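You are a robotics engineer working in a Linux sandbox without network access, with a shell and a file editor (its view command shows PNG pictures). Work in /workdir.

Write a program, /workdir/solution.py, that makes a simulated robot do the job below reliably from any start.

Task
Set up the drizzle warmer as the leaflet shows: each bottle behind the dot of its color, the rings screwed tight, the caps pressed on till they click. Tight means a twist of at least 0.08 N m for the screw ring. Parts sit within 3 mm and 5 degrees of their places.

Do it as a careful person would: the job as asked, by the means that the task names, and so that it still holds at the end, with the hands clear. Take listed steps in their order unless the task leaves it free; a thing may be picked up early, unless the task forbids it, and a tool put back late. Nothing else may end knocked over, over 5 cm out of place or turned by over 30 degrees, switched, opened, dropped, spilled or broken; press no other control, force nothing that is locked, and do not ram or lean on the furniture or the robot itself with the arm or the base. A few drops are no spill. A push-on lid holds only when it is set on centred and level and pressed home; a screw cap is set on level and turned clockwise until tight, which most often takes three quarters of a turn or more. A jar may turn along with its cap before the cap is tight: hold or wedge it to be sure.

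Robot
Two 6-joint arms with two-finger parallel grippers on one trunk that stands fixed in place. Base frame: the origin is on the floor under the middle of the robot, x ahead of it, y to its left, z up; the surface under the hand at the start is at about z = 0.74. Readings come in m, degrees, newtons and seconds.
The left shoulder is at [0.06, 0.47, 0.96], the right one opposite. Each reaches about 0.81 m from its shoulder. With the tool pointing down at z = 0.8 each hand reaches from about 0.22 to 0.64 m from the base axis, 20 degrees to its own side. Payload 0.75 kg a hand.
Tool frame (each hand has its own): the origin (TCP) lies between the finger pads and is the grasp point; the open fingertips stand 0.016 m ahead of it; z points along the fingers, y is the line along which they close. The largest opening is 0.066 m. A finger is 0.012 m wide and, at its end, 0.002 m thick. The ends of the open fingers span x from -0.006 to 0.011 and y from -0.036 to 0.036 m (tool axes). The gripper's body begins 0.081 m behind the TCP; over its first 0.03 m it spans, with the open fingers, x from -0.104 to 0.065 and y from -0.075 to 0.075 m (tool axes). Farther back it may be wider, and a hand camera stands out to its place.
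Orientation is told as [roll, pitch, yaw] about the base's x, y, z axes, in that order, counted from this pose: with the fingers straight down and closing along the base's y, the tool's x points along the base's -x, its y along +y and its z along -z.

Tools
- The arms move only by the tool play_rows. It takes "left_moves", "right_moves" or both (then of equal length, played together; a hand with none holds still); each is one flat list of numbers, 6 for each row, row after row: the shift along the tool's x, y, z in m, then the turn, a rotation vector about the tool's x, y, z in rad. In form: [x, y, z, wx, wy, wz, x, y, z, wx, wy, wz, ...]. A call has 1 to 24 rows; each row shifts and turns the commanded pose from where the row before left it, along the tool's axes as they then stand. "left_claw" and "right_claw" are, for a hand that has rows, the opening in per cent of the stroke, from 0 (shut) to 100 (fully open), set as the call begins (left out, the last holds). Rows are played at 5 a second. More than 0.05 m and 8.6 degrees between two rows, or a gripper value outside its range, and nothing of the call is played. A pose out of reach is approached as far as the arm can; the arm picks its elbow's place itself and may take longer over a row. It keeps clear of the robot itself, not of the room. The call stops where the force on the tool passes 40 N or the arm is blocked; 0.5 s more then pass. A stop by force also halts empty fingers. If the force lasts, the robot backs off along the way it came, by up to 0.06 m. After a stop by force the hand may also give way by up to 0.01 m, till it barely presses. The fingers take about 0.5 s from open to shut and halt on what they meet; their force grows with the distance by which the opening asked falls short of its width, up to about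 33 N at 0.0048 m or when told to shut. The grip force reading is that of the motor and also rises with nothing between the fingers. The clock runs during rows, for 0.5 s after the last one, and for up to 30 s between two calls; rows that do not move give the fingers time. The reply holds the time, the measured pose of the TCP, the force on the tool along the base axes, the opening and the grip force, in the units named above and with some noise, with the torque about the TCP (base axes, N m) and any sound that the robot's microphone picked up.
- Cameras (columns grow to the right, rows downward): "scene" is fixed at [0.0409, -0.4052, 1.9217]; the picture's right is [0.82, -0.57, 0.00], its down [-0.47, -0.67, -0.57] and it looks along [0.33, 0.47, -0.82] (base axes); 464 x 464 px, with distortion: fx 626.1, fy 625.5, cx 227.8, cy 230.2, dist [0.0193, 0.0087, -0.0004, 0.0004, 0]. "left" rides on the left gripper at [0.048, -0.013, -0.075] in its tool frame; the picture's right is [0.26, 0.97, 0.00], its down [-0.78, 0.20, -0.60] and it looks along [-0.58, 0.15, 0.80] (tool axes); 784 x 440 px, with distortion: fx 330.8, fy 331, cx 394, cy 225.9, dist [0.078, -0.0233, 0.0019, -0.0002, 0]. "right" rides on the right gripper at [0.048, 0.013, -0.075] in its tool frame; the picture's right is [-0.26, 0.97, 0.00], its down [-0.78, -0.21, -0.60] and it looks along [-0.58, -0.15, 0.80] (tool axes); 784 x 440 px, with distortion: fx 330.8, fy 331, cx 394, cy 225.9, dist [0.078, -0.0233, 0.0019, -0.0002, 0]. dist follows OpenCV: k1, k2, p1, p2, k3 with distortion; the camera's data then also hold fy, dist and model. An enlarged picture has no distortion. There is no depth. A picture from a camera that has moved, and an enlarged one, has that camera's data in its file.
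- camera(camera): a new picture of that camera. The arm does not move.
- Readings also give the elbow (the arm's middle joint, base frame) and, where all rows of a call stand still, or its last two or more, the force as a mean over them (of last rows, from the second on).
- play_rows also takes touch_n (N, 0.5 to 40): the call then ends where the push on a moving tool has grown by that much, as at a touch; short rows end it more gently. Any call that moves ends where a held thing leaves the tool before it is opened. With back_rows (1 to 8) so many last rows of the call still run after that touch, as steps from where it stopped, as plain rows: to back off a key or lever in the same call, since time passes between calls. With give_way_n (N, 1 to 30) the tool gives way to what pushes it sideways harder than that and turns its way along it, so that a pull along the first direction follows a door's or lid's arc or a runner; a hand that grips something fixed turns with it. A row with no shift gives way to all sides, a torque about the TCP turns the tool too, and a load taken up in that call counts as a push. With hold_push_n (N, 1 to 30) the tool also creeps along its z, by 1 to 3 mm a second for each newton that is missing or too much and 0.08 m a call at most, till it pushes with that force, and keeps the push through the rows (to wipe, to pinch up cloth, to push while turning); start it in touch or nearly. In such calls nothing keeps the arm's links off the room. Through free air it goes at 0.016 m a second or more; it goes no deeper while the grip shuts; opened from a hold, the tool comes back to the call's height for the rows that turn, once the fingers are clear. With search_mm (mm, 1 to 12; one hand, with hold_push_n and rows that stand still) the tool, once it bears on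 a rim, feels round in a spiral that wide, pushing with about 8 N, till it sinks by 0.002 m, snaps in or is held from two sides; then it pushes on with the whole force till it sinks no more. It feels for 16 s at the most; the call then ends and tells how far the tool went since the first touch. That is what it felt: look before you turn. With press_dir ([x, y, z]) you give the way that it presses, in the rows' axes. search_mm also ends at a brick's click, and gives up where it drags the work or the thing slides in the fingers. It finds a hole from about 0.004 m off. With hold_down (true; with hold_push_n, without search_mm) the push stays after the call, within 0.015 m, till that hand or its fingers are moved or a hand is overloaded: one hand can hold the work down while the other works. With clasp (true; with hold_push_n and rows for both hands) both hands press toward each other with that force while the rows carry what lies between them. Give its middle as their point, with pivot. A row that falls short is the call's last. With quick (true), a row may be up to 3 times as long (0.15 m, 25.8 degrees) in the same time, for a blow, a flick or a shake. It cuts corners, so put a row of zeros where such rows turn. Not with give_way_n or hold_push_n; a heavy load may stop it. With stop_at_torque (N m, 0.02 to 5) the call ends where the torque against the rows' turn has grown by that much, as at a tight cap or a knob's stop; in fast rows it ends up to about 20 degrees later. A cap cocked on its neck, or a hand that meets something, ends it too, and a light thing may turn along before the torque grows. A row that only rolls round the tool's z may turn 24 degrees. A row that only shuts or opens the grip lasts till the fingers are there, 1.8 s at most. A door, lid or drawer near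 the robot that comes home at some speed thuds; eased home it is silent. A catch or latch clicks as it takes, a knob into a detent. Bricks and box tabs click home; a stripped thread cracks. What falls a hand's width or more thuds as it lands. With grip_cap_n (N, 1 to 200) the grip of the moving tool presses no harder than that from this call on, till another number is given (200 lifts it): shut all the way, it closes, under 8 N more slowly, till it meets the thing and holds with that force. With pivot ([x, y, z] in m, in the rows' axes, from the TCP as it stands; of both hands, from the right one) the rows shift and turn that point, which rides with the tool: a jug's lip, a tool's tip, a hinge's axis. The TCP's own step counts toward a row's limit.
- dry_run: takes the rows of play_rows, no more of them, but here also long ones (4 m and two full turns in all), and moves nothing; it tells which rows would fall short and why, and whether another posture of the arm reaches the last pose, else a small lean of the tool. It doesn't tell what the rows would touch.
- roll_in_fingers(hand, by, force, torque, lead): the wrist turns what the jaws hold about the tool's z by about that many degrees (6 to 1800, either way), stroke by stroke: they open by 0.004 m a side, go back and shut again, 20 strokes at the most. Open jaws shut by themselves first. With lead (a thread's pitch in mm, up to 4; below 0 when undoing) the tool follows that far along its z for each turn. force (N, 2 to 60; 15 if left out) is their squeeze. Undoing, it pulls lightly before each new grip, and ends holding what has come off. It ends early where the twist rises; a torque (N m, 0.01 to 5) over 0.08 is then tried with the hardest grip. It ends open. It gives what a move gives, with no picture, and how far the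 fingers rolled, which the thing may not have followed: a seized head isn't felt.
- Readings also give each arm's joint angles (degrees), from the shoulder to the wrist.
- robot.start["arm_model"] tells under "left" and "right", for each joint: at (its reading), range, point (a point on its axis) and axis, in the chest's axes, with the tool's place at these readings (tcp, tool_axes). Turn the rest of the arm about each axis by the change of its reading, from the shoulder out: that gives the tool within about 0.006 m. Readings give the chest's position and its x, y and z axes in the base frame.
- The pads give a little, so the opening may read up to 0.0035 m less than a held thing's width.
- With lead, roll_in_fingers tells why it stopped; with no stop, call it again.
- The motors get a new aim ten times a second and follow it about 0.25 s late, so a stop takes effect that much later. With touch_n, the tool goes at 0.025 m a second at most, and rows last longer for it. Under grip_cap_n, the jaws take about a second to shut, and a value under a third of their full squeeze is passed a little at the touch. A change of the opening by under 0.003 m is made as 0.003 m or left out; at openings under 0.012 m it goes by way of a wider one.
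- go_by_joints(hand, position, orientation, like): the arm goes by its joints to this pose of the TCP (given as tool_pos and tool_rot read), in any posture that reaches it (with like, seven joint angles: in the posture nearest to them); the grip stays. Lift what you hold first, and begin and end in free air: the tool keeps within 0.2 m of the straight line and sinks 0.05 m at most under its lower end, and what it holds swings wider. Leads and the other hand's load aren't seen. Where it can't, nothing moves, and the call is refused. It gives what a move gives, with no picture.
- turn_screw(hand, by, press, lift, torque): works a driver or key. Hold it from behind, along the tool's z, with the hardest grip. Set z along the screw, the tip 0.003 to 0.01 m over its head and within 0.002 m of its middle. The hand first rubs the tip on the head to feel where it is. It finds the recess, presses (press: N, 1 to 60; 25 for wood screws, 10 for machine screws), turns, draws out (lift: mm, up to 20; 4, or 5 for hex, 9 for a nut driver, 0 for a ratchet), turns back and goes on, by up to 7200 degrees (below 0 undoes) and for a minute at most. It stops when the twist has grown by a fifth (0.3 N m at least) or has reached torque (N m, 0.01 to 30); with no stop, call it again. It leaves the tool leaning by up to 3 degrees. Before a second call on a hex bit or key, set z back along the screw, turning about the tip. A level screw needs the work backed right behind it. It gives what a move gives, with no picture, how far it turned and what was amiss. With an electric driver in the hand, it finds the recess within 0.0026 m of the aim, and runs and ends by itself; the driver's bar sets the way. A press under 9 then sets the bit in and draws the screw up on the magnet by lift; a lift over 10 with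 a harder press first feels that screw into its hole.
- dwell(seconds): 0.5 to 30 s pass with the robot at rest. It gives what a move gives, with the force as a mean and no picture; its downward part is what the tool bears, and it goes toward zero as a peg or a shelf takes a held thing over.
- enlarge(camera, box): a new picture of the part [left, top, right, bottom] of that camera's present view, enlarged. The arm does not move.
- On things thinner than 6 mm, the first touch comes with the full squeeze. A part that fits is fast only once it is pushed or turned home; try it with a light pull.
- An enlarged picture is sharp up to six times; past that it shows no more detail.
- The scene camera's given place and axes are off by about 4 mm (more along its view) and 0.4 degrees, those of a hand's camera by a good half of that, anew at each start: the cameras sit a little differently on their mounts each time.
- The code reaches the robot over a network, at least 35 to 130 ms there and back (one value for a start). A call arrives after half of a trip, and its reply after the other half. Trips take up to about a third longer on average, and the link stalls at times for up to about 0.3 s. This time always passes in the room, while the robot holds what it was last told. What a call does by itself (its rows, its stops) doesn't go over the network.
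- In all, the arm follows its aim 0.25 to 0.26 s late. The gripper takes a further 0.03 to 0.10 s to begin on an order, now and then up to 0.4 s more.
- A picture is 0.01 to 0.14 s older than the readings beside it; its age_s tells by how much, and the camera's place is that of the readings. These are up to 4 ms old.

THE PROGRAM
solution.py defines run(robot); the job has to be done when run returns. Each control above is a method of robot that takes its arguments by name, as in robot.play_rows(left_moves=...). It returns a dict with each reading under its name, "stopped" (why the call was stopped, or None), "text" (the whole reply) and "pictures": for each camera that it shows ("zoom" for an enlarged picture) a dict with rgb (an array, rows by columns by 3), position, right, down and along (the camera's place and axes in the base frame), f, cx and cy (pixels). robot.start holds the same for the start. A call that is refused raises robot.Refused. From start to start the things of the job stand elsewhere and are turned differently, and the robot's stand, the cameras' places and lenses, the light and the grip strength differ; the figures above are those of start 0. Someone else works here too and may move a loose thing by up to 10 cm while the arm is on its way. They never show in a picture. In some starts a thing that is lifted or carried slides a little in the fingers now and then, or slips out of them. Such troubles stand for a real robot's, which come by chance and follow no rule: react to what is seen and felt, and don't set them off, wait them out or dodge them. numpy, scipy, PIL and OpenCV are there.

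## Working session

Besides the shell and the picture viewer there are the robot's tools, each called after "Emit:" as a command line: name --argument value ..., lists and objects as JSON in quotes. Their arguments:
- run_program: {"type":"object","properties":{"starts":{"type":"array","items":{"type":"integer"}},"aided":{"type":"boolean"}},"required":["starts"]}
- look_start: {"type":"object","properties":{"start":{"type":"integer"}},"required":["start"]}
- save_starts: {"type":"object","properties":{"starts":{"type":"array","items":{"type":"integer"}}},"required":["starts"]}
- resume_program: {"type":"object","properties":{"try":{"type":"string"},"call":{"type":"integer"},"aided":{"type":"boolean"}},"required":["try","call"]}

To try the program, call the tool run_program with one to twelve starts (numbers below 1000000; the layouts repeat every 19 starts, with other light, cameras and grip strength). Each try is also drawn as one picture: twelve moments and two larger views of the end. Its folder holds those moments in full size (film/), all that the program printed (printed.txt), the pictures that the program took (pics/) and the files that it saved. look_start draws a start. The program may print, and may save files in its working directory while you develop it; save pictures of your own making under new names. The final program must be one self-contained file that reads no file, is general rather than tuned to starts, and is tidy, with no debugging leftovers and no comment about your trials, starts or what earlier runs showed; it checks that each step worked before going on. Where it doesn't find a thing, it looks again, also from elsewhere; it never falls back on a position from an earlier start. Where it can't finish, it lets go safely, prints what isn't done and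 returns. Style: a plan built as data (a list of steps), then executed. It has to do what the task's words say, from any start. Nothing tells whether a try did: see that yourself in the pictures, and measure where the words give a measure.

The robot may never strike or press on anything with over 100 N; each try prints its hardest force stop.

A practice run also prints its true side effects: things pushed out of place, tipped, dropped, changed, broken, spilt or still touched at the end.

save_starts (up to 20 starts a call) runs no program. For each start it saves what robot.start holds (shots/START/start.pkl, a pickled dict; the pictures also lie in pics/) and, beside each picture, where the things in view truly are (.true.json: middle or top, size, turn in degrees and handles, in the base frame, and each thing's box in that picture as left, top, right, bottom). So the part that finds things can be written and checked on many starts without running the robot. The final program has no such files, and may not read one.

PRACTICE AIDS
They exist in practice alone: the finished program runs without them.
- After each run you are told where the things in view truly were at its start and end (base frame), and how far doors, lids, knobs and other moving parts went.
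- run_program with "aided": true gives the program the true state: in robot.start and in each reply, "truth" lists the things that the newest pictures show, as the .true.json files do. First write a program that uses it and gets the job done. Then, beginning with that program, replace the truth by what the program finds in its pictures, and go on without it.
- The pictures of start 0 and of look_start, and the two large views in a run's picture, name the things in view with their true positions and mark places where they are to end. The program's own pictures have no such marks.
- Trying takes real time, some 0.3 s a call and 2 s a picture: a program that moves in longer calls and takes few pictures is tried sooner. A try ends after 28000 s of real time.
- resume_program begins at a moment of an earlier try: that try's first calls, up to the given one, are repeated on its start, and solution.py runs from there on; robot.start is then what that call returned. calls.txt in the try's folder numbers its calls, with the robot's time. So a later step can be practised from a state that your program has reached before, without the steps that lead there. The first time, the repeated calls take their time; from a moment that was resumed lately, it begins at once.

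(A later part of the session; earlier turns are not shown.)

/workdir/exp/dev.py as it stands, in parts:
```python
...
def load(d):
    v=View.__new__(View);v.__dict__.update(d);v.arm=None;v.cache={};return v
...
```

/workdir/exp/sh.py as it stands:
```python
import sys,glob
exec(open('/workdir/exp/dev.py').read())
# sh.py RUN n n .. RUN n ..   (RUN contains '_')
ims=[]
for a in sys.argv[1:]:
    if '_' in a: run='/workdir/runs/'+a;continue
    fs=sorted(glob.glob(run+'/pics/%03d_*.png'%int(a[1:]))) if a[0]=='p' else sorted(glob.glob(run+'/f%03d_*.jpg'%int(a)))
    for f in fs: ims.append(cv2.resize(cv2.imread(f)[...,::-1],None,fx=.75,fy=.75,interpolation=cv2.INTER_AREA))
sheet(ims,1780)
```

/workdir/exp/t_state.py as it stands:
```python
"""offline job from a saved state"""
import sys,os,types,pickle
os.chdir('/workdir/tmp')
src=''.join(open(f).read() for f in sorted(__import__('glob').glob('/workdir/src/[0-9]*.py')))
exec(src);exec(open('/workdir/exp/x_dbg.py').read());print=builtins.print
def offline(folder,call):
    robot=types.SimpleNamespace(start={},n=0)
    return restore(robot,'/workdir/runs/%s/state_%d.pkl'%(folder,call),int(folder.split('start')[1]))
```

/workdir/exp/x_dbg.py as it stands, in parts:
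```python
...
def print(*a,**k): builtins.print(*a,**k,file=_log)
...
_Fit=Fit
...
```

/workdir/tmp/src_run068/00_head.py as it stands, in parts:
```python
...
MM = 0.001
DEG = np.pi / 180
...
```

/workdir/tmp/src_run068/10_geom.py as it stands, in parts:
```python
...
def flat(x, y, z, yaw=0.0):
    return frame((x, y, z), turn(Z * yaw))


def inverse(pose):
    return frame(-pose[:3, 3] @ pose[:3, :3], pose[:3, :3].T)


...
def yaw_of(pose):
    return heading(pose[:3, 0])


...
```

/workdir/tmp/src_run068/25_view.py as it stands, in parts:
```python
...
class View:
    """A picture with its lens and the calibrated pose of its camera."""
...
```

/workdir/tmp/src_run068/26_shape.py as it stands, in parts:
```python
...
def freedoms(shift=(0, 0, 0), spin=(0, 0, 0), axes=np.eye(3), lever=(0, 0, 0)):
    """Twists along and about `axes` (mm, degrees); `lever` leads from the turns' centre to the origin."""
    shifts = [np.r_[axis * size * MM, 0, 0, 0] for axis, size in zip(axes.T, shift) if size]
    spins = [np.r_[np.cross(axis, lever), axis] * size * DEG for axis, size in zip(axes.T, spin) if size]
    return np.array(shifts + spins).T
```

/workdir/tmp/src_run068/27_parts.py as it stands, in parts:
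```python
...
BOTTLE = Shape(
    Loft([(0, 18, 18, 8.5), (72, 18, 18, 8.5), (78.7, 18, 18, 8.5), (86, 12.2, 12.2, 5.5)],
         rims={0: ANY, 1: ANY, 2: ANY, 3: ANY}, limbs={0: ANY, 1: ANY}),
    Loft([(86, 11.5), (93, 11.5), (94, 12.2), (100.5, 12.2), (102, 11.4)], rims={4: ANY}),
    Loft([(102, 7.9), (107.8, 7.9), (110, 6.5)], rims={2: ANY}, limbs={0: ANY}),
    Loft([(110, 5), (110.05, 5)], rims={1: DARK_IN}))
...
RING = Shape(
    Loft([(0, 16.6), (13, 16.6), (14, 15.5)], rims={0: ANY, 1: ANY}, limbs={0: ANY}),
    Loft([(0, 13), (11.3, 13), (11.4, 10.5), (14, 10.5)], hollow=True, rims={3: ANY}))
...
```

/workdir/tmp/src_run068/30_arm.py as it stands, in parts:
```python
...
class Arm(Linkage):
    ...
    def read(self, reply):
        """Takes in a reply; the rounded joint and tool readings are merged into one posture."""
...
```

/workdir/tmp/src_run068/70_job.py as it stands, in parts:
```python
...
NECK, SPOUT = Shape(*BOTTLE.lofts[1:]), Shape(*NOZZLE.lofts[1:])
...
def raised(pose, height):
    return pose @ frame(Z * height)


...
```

```bash
cd /workdir && python - <<'EOF'
import glob,re,numpy as np
rows=[]
for f in sorted(glob.glob('runs/0[4-6]*/log.txt')):
    L=open(f).read().split('\n');ring=False
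    for i,l in enumerate(L):
        if l.startswith('=='): ring='ring screwed' in l
        if ring and 'set_on' in l and i+1<len(L):
            j=i+1
            while j<len(L) and 'lower miss' not in L[j] and j<i+3: j+=1
            if j>=len(L) or 'lower miss' not in L[j]: continue
            a=[float(x) for x in re.findall(r'-?\d+\.\d',l)];b=[float(x) for x in re.findall(r'-?\d+\.\d',L[j])]
            rows.append((f.split('/')[1],a,b,L[j+1][:70],L[j+2][:70]))
z=np.array([r[2][2] for r in rows]);print(len(z),np.histogram(z,np.arange(-8,2,.5)))
for r in rows:
    if r[2][2]<-3.2: print(r[0],r[1],r[2],r[3],'|',r[4])
EOF
```

```text
208 (array([ 0,  0,  0,  0,  1,  0,  0,  0,  0,  0, 12, 61, 55, 57, 19,  1,  0,
        1,  1]), array([-8. , -7.5, -7. , -6.5, -6. , -5.5, -5. , -4.5, -4. , -3.5, -3. ,
       -2.5, -2. , -1.5, -1. , -0.5,  0. ,  0.5,  1. ,  1.5]))
068_start136 [0.3, 0.4, -27.7, 0.3, -0.7, 3.5] [-1.1, 0.3, -5.9, 1.1, 0.4, 11.2]     f70 check_hold ring sup 0.63 sh 0.85 d [-0.8  0.3 -0.2] [-0.1 -1.0 |     f71 sight_top nozzle sup 0.15 sh 0.92 d [ 0.5  0.4 -0.0] [ 0.0  0.
```

```bash
cd /workdir && python exp/sh.py 068_start136 68 69 70 71 72 73
```

```text
(no output)
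```

View /workdir/tmp/m1.png

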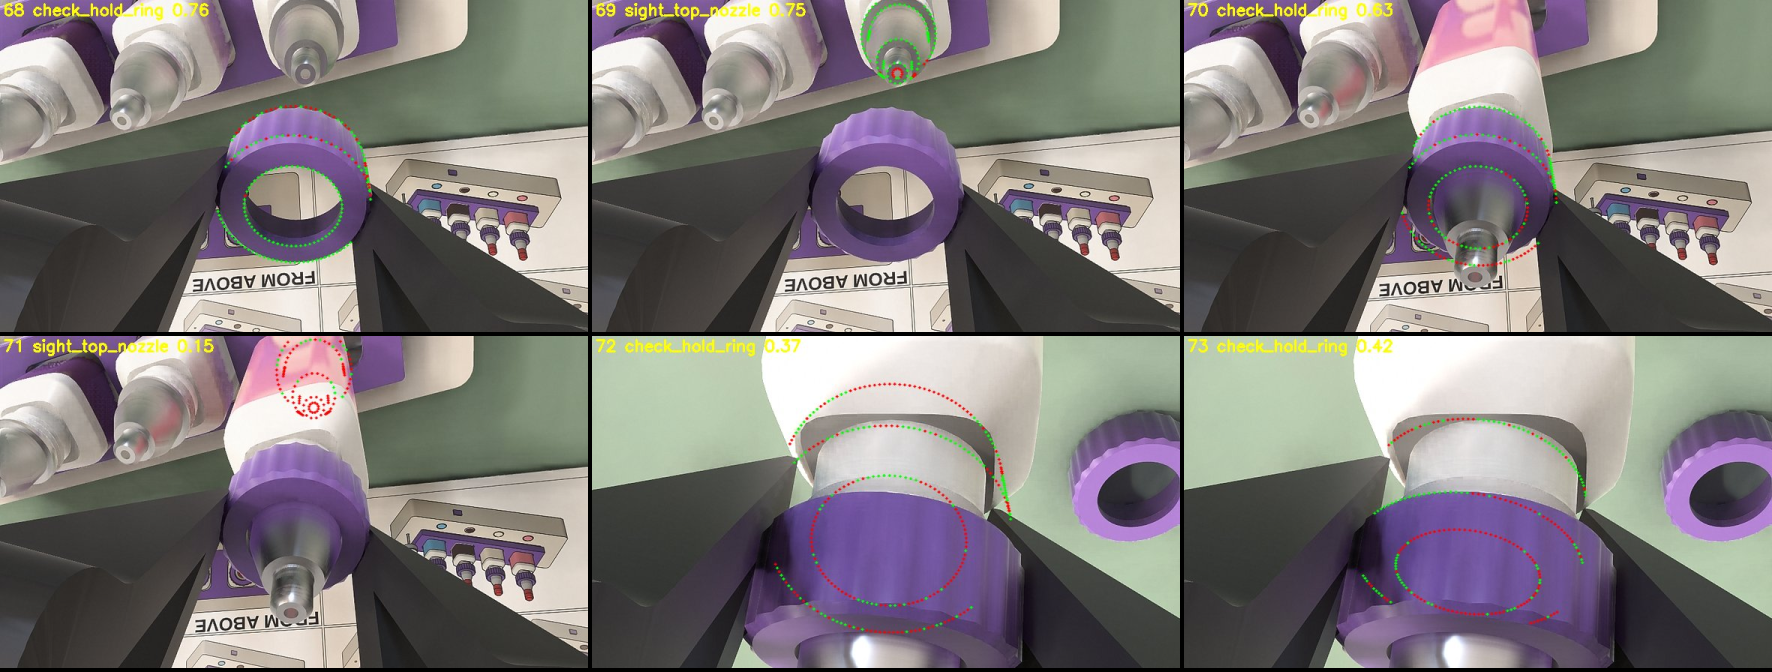

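```bash
cd /workdir && cat exp/refit.py; cat > exp/t_ring136.py <<'EOF'
exec(open('/workdir/exp/t_state.py').read())
d=pickle.load(open('/workdir/runs/068_start136/f071.pkl','rb'))
vs=[]
for x in d['views']:
    v=View.__new__(View);v.__dict__.update(x);v.cache={};v.arm=None;vs.append(v)
print([o[0] for o in d['others']])
ring=[p for n,p in d['others'] if n=='RING'][0]
print(ring[:3,3]/MM,ring[:3,2])
for h in range(94,110,1):
    p=raised(ring,(102-h)*MM)
    f=_Fit(SPOUT,p,vs,freedoms((1,1,.1),(1,1,0)),[(RING,ring)])
    b=_Fit(BOTTLE,raised(ring,-h*MM)@flat(0,0,0,-86.8*DEG-yaw_of(ring)),vs,freedoms((2,2,.1),(2,2,5)),[(RING,ring)])
    print(h,'%.2f'%f.support,(f.pose-p)[:3,3]/MM,'%.2f'%b.support,(inverse(ring)@b.pose)[:3,2]/DEG)
EOF
python exp/t_ring136.py
```

```text
exec(open('/workdir/exp/dev.py').read())
def case(run,n):
    d=pickle.load(open(glob.glob('/workdir/runs/%s*/f%03d.pkl'%(run,n))[0],'rb'));d['views']=[load(v) for v in d['views']];d['others']=[(globals()[k],p) for k,p in d['others']];return d
def refit(d,shape=None,**k): return Fit(shape or globals()[d['name'].upper()],k.get('pose',d['pose']),d['views'],k.get('freedom',d['freedom']),d['others'],k.get('coarse',True))
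['COVER', 'BOTTLE', 'BOTTLE', 'BOTTLE', 'RING', 'NOZZLE', 'NOZZLE', 'NOZZLE']
[ 524.4  242.8  928.0] [-0.0  0.0  1.0]
94 0.53 [-1.7  2.1 -0.0] 0.62 [ 0.6 -0.6 57.3]
95 0.48 [-1.5  1.7 -0.0] 0.66 [  0.6   0.1  57.3]
96 0.64 [-2.9  0.4 -0.0] 0.72 [  0.6   0.3  57.3]
97 0.64 [-3.2  0.8 -0.0] 0.72 [  0.6   0.5  57.3]
98 0.70 [-2.6  1.1 -0.0] 0.70 [  0.6   0.5  57.3]
99 0.78 [-1.4  0.8 -0.0] 0.71 [  0.6   1.0  57.3]
100 0.91 [-0.4  0.4 -0.0] 0.61 [-0.6  0.2 57.3]
101 0.95 [-0.1  0.1 -0.0] 0.79 [  0.6   1.5  57.3]
102 0.91 [ 0.8 -0.2  0.0] 0.81 [  0.6   1.8  57.3]
103 0.78 [ 2.1 -0.6  0.0] 0.72 [-0.1  0.9 57.3]
104 0.77 [ 3.2 -0.8  0.0] 0.76 [-0.0  1.1 57.3]
105 0.66 [ 3.2 -1.2  0.0] 0.74 [  0.0   1.4  57.3]
106 0.53 [-2.1  0.0 -0.0] 0.61 [-0.8  0.1 57.3]
107 0.56 [-1.8  0.1 -0.0] 0.63 [-0.6  0.3 57.3]
108 0.49 [-1.1  0.3 -0.0] 0.66 [-0.6  0.3 57.3]
109 0.47 [-0.9 -0.2 -0.0] 0.63 [-0.6  0.6 57.3]
```

```bash
cd /workdir && head -70 runs/068_start135/log.txt | cut -c1-170; echo; sed -n '1,60p' runs/068_start154/log.txt | cut -c1-170; sed -n '100,135p' runs/068_start135/calls.txt | tr '\n' ';'
```

```text
== 0 look over the table call 0 t 0 cpu 1 mem 110
  stock war91 cov75 lin87 sta93 bot77 bot76 bot70 bot68 rin83 rin81 rin81 rin75 cap79 cap77 cap76 cap73 the77 noz70 noz69 noz61 noz44 wall 0.656
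    find cap [(0.74, 90)]
  inspect cap [512.8 -91.4 746.9] True [513.2 -91.2 747.2] lean 90
    find nozzle [(0.55, 0)]
    find nozzle []
  inspect nozzle [646.9 -68.6 756.5] True [648.3 -75.1 756.7] lean 0
== 1 parts behind the warmer to the front call 102 t 132 cpu 49 mem 294
== 2 liner into the well call 102 t 132 cpu 51 mem 267
  take liner left [ 469.1  209.4  762.6] lean 0 pitch 7 * cost 6.8 -> seat call 102
    f1 take liner sup 0.89 sh 0.62 d [-0.1  1.0  0.2] [ 0.0  0.0  0.2]
    took 50.9 off [-0.8  0.0 -1.5]
    f2 check_hold liner sup 0.79 sh 0.66 d [-0.7  0.3  0.1] [ 0.1 -0.9 -0.4]
    f3 check_hold liner sup 0.91 sh 0.65 d [-0.6  0.7 -0.7] [ 0.4 -0.3 -0.7]
    f4 check_hold liner sup 0.94 sh 0.66 d [-1.2  0.6 -1.2] [ 0.8  1.0 -1.0]
    f5 check_hold liner sup 0.96 sh 0.66 d [-2.1  0.3 -1.6] [ 1.1  2.5 -1.3]
    f6 check_hold liner sup 0.98 sh 0.66 d [-3.0 -0.0 -2.1] [ 1.5  4.0 -1.6]
    f7 check_hold liner sup 0.24 sh 0.66 d [-2.2  1.2 -2.5] [ 2.5  3.1 -0.9]
    f8 check_hold liner sup 0.71 sh 0.66 d [-2.2  1.6 -3.0] [ 3.1  3.4 -0.9]
    f9 sight warmer sup 0.95 sh 0.30 d [-0.3  0.1  0.0] [ 0.0  0.0 -0.1]
    drop miss [ 0.9 -2.2  5.0]
    tip_in [ 2.3 -1.4 -0.6] [-0.4 -0.7 -0.1] F [-10.1   5.2  11.7]
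    f10 check_hold liner sup 0.39 sh 0.66 d [ 0.1  0.3  0.2] [ 0.3 -0.7  0.1]
    f11 check_hold liner sup 0.66 sh 0.66 d [-0.1  0.6 -0.3] [ 0.5  0.0 -0.1]
    f12 check_hold liner sup 0.73 sh 0.66 d [-0.7  0.6 -0.7] [ 0.9  1.1 -0.4]
    f13 check_hold liner sup 0.89 sh 0.66 d [-0.8  0.8 -1.3] [ 1.1  1.5 -0.7]
    f14 check_hold liner sup 0.93 sh 0.66 d [-1.1  0.7 -1.8] [ 1.3  2.2 -0.9]
    f15 sight warmer sup 0.98 sh 0.33 d [ 0.4  0.8  0.1] [ 0.0  0.0  0.1]
    drop miss [ 0.3 -0.9  4.7]
    tip_in [-0.5  1.1 -9.7] [-1.0 -4.7 -0.2] F [-22.3  11.3   1.4]
    lower miss [ -0.5  -0.5 -20.5] F [-22.8  12.0   9.0]
    ! 155 left stopped in row 5 (left hand): the held thing left the tool; the commanded pose is now the 
liner into the well: the liner slipped out of the fingers
== 2 liner into the well call 158 t 196 cpu 52 mem 259
    find liner [(0.26, 0)]
    f16 sightings liner sup 0.23 sh 0.86 d [ 1.0  0.2  0.7] [-0.4 -1.6  0.0]
    f17 sightings liner sup 0.07 sh 0.89 d [ 0.9 -0.1  0.7] [-0.4 -1.6  0.0]
    f18 sightings liner sup 0.09 sh 0.85 d [ 0.9 -0.3  0.6] [-0.4 -1.5 -0.0]
    f19 sightings liner sup 0.16 sh 0.85 d [ 0.8 -0.2  1.6] [-0.5 -1.5 -0.0]
    f20 sightings liner sup 0.11 sh 0.95 d [ 0.9 -0.2  0.7] [-0.4 -1.6  0.0]
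    f21 sightings liner sup 0.03 sh 0.88 d [ 0.8 -0.2  1.6] [-0.5 -1.7  0.0]
    f22 sightings liner sup 0.20 sh 0.86 d [ 0.7  0.1  1.5] [-0.5 -1.4  0.0]
    f23 sightings liner sup 0.14 sh 1.00 d [ 1.0 -0.0  0.7] [-0.3 -1.7  0.0]
    f24 sightings liner sup 0.17 sh 1.00 d [-1.6  0.2 -1.4] [-0.2 -0.1  0.1]
  inspect liner [ 611.0  177.9  813.8] False [ 611.0  177.9  851.9] lean 5
    find liner [(0.4, 0), (0.22, 0), (0.17, 0)]
    f25 sightings liner sup 0.32 sh 0.92 d [ 1.0  0.2  1.1] [-0.3 -1.6  0.1]
    f26 sightings liner sup 0.36 sh 0.95 d [ 0.6 -0.5  1.2] [-0.3 -1.6 -0.0]
    f27 sightings liner sup 0.24 sh 1.00 d [ 0.7 -0.3  1.1] [-0.3 -1.6 -0.0]
    f28 sightings liner sup 0.29 sh 1.00 d [ 0.8  0.2  1.1] [-0.3 -1.5 -0.0]
    f29 sightings liner sup 0.12 sh 0.89 d [ 0.9 -0.3  1.1] [-0.3 -1.6  0.1]
    f30 sightings liner sup 0.39 sh 1.00 d [ 0.7 -0.1  1.1] [-0.3 -1.5 -0.0]
    f31 sightings liner sup 0.11 sh 0.94 d [ 0.7 -0.3  1.2] [-0.3 -1.6 -0.0]
    f32 sightings liner sup 0.40 sh 1.00 d [ 1.1  0.2  0.9] [-0.3 -1.6  0.1]
    f33 sightings liner sup 0.14 sh 0.96 d [-1.7  1.3 -2.3] [ 0.5  0.3 -0.2]
liner into the well: a liner is nowhere to be seen
== 2 liner into the well call 265 t 310 cpu 70 mem 498
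    find liner [(0.25, 0)]
    f34 sightings liner sup 0.19 sh 0.85 d [ 1.0  0.1  1.3] [-0.3 -1.7  0.0]
    f35 sightings liner sup 0.08 sh 0.86 d [ 0.9 -0.1  1.0] [-0.3 -1.7  0.0]
    f36 sightings liner sup 0.08 sh 0.85 d [ 1.0 -0.2  1.2] [-0.3 -1.7 -0.0]
    f37 sightings liner sup 0.10 sh 0.90 d [ 0.9 -0.3  1.1] [-0.3 -1.8  0.0]
    f38 sightings liner sup 0.22 sh 0.84 d [ 1.0 -0.4  1.3] [-0.3 -1.8  0.0]
    f39 sightings liner sup 0.29 sh 1.00 d [ 0.8 -0.6  0.9] [-0.3 -1.6  0.0]
    f40 sightings liner sup 0.10 sh 0.88 d [ 0.9 -0.4  1.2] [-0.3 -1.7  0.0]
    f41 sightings liner sup 0.14 sh 0.95 d [ 0.9 -0.1  1.0] [-0.3 -1.7  0.0]
    f42 sightings liner sup 0.16 sh 0.99 d [-0.8  0.3 -0.9] [-0.0 -0.8 -0.2]
  inspect liner [ 611.0  177.9  813.8] False [ 611.0  177.9  851.9] lean 5
    find liner [(0.38, 0), (0.22, 0), (0.2, 0)]
    f43 sightings liner sup 0.37 sh 0.92 d [ 0.4 -0.1  1.3] [-0.5 -1.4 -0.2]

== 0 look over the table call 0 t 0 cpu 1 mem 110
  stock war95 cov75 lin90 sta94 bot78 bot71 bot70 bot70 rin87 rin86 rin83 rin80 cap81 cap80 cap79 cap76 the79 noz80 noz77 noz77 noz50 wall 0.655
    find cap [(0.71, 90)]
  inspect cap [512.6 -91.4 746.9] True [512.8 -91.0 747.0] lean 90
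    find nozzle [(0.64, 0)]
  inspect nozzle [643.7 -77.1 756.5] True [647.7 -75.0 756.7] lean 0
== 1 parts behind the warmer to the front call 101 t 140 cpu 50 mem 295
== 2 liner into the well call 101 t 140 cpu 51 mem 262
  take liner left [ 468.8  209.1  762.7] lean 0 pitch 7 * cost 6.8 -> seat call 101
    f1 take liner sup 0.82 sh 0.63 d [-0.2  0.8  0.0] [ 0.0  0.0 -0.1]
    took 50.9 off [ 0.4  0.0  0.0]
    f2 check_hold liner sup 0.93 sh 0.67 d [ 0.1  0.6 -0.4] [ 0.3 -1.3 -0.1]
    f3 check_hold liner sup 0.96 sh 0.67 d [-0.6  0.5 -0.9] [ 0.6 -0.1 -0.4]
    f4 check_hold liner sup 0.98 sh 0.67 d [-1.6  0.2 -1.3] [ 0.9  1.4 -0.7]
    f5 check_hold liner sup 0.99 sh 0.67 d [-2.6  0.0 -1.6] [ 1.4  3.0 -0.9]
    f6 check_hold liner sup 0.98 sh 0.67 d [-3.7 -0.0 -2.1] [ 1.8  4.7 -1.2]
    f7 check_hold liner sup 0.54 sh 0.67 d [-2.0  1.7 -2.7] [ 2.7  2.6 -0.6]
    f8 check_hold liner sup 0.40 sh 0.67 d [-2.2  1.9 -3.1] [ 3.1  3.1 -0.7]
    f9 sight warmer sup 0.95 sh 0.36 d [-0.1  0.7  0.0] [ 0.0  0.0  0.0]
    drop miss [ 0.8 -1.2  4.0]
    tip_in [ -3.2   0.9 -14.4] [ 0.3  0.9  0.4] F [-29.5  14.3   2.0]
    lower miss [  2.9  -0.8 -12.3] F [-31.8  16.3  12.2]
    f10 check_hold liner sup 0.41 sh 0.67 d [-0.7  0.1 -0.1] [-0.1  0.3 -0.3]
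    f11 check_hold liner sup 0.62 sh 0.67 d [-1.1  0.2 -0.6] [ 0.2  1.1 -0.6]
    f12 check_hold liner sup 0.89 sh 0.67 d [-1.2  0.6 -1.2] [ 0.4  1.5 -0.8]
    f13 check_hold liner sup 0.92 sh 0.67 d [-1.5  0.5 -1.7] [ 0.6  2.1 -1.1]
    f14 check_hold liner sup 0.87 sh 0.67 d [-2.2  0.3 -1.3] [ 1.3  2.2 -0.9]
    f15 check_hold liner sup 0.87 sh 0.67 d [-3.2  0.3 -1.6] [ 1.6  3.6 -1.2]
    f16 sight warmer sup 0.97 sh 0.44 d [ 0.3  0.5  0.1] [ 0.0  0.0  0.1]
    tip_in [-2.6  2.1 -9.7] [ 0.0 -1.8 -0.4] F [-26.4  13.2   6.0]
    lower miss [  2.0  -1.6 -19.6] F [-23.6  12.3  13.3]
    f17 check_hold liner sup 0.37 sh 0.67 d [-0.3 -1.6  1.3] [-1.9  0.0 -0.1]
    f18 check_hold liner sup 0.40 sh 0.67 d [ 0.2 -0.6  0.9] [-0.8 -0.3 -0.0]
    f19 check_hold liner sup 0.40 sh 0.67 d [-0.5 -0.8  0.4] [-0.9  0.5 -0.3]
    f20 check_hold liner sup 0.40 sh 0.67 d [-1.0 -0.9  0.1] [-0.9  1.1 -0.4]
    f21 check_hold liner sup 0.68 sh 0.66 d [-1.1 -6.3 -0.2] [-9.5  1.8 -0.9]
    f22 check_hold liner sup 0.92 sh 0.67 d [-0.8 -7.6 -0.8] [-9.6  1.2 -1.2]
    f23 check_hold liner sup 0.97 sh 0.67 d [-0.8 -8.1 -1.2] [-9.6  1.2 -1.4]
    f24 check_hold liner sup 0.98 sh 0.67 d [-1.9 -8.3 -1.3] [-9.2  2.5 -1.8]
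    f25 sight warmer sup 0.98 sh 0.43 d [-0.1  0.6  0.1] [ 0.0  0.0 -0.1]
    tip_in [-1.5 -0.3  7.8] [-2.3 -7.4 -0.2] F [-11.3   5.0  10.9]
    f26 check_hold liner sup 0.74 sh 0.67 d [ 0.3 -0.1 -2.9] [ 0.2 -0.0  0.4]
    f27 sight warmer sup 0.90 sh 0.30 d [-4.4  2.8 -0.1] [ 0.0  0.0  0.2]
    settle left [ 2.2 -0.4  2.0]
    tip_in [ 2.0 -1.8  3.7] [-2.0 -7.0 -0.1] F [-23.5  12.9   8.6]
    ! 193 left stopped in row 4 (left hand): the held thing left the tool; the commanded pose is now the 
liner into the well: the liner slipped out of the fingers
== 2 liner into the well call 196 t 254 cpu 54 mem 279
    find liner [(0.32, 0)]
    f28 sightings liner sup 0.66 sh 1.00 d [-0.4 -0.3 -0.2] [-0.1  0.4 -0.2]
    f29 sightings liner sup 0.30 sh 0.88 d [ 0.1 -0.4  1.1] [-0.2 -0.9 -0.1]
    f30 sightings liner sup 0.29 sh 0.87 d [ 0.1  0.3  1.0] [-0.2 -0.8 -0.0]
    f31 sightings liner sup 0.37 sh 0.84 d [ 0.3  0.5  1.1] [-0.2 -0.9 -0.0]
    f32 sightings liner sup 0.12 sh 0.95 d [ 0.1 -0.0  1.0] [-0.2 -0.9 -0.0]
    f33 sightings liner sup 0.20 sh 0.86 d [ 0.0 -0.4  1.1] [-0.2 -0.9 -0.1]
    f34 sightings liner sup 0.09 sh 0.98 d [ 0.1 -0.2  1.0] [-0.3 -0.9 -0.1]
    f35 sightings liner sup 0.20 sh 1.00 d [ 0.2 -0.2  1.1] [-0.3 -1.0 -0.1]
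    f36 sightings liner sup 0.21 sh 1.00 d [ 0.4 -0.2 -0.1] [-0.1 -0.1  0.2]
  inspect liner [ 603.6  182.2  813.8] True [ 612.0  176.6  798.0] lean 40
  take liner left [ 612.0  176.6  798.0] lean 40 pitch 0 * cost 15.6 -> [ 451.3  220.0  740.0] call 209
100 130.6 s go_by_joints;101 131.7 s dwell;102 131.7 s enlarge;103 137.4 s play_rows;104 139.3 s play_rows;105 141.6 s go_by_joints;106 143.4 s go_by_joints;107 144.4 s dwell;108 144.5 s camera;109 145.3 s go_by_joints;110 146.1 s go_by_joints;111 146.9 s go_by_joints;112 147.7 s go_by_joints;113 148.5 s go_by_joints;114 149.3 s go_by_joints;115 150.1 s go_by_joints;116 150.9 s go_by_joints;117 151.7 s go_by_joints;118 153.3 s play_rows;119 154.5 s play_rows;120 155.7 s go_by_joints;121 156.7 s dwell;122 156.8 s camera;123 159.3 s go_by_joints;124 160.6 s go_by_joints;125 161.3 s go_by_joints;126 162.1 s go_by_joints;127 163.0 s go_by_joints;128 163.7 s go_by_joints;129 164.5 s go_by_joints;130 165.3 s go_by_joints;131 166.1 s go_by_joints;132 166.9 s go_by_joints;133 168.9 s play_rows;134 170.0 s play_rows;135 171.6 s play_rows;
```

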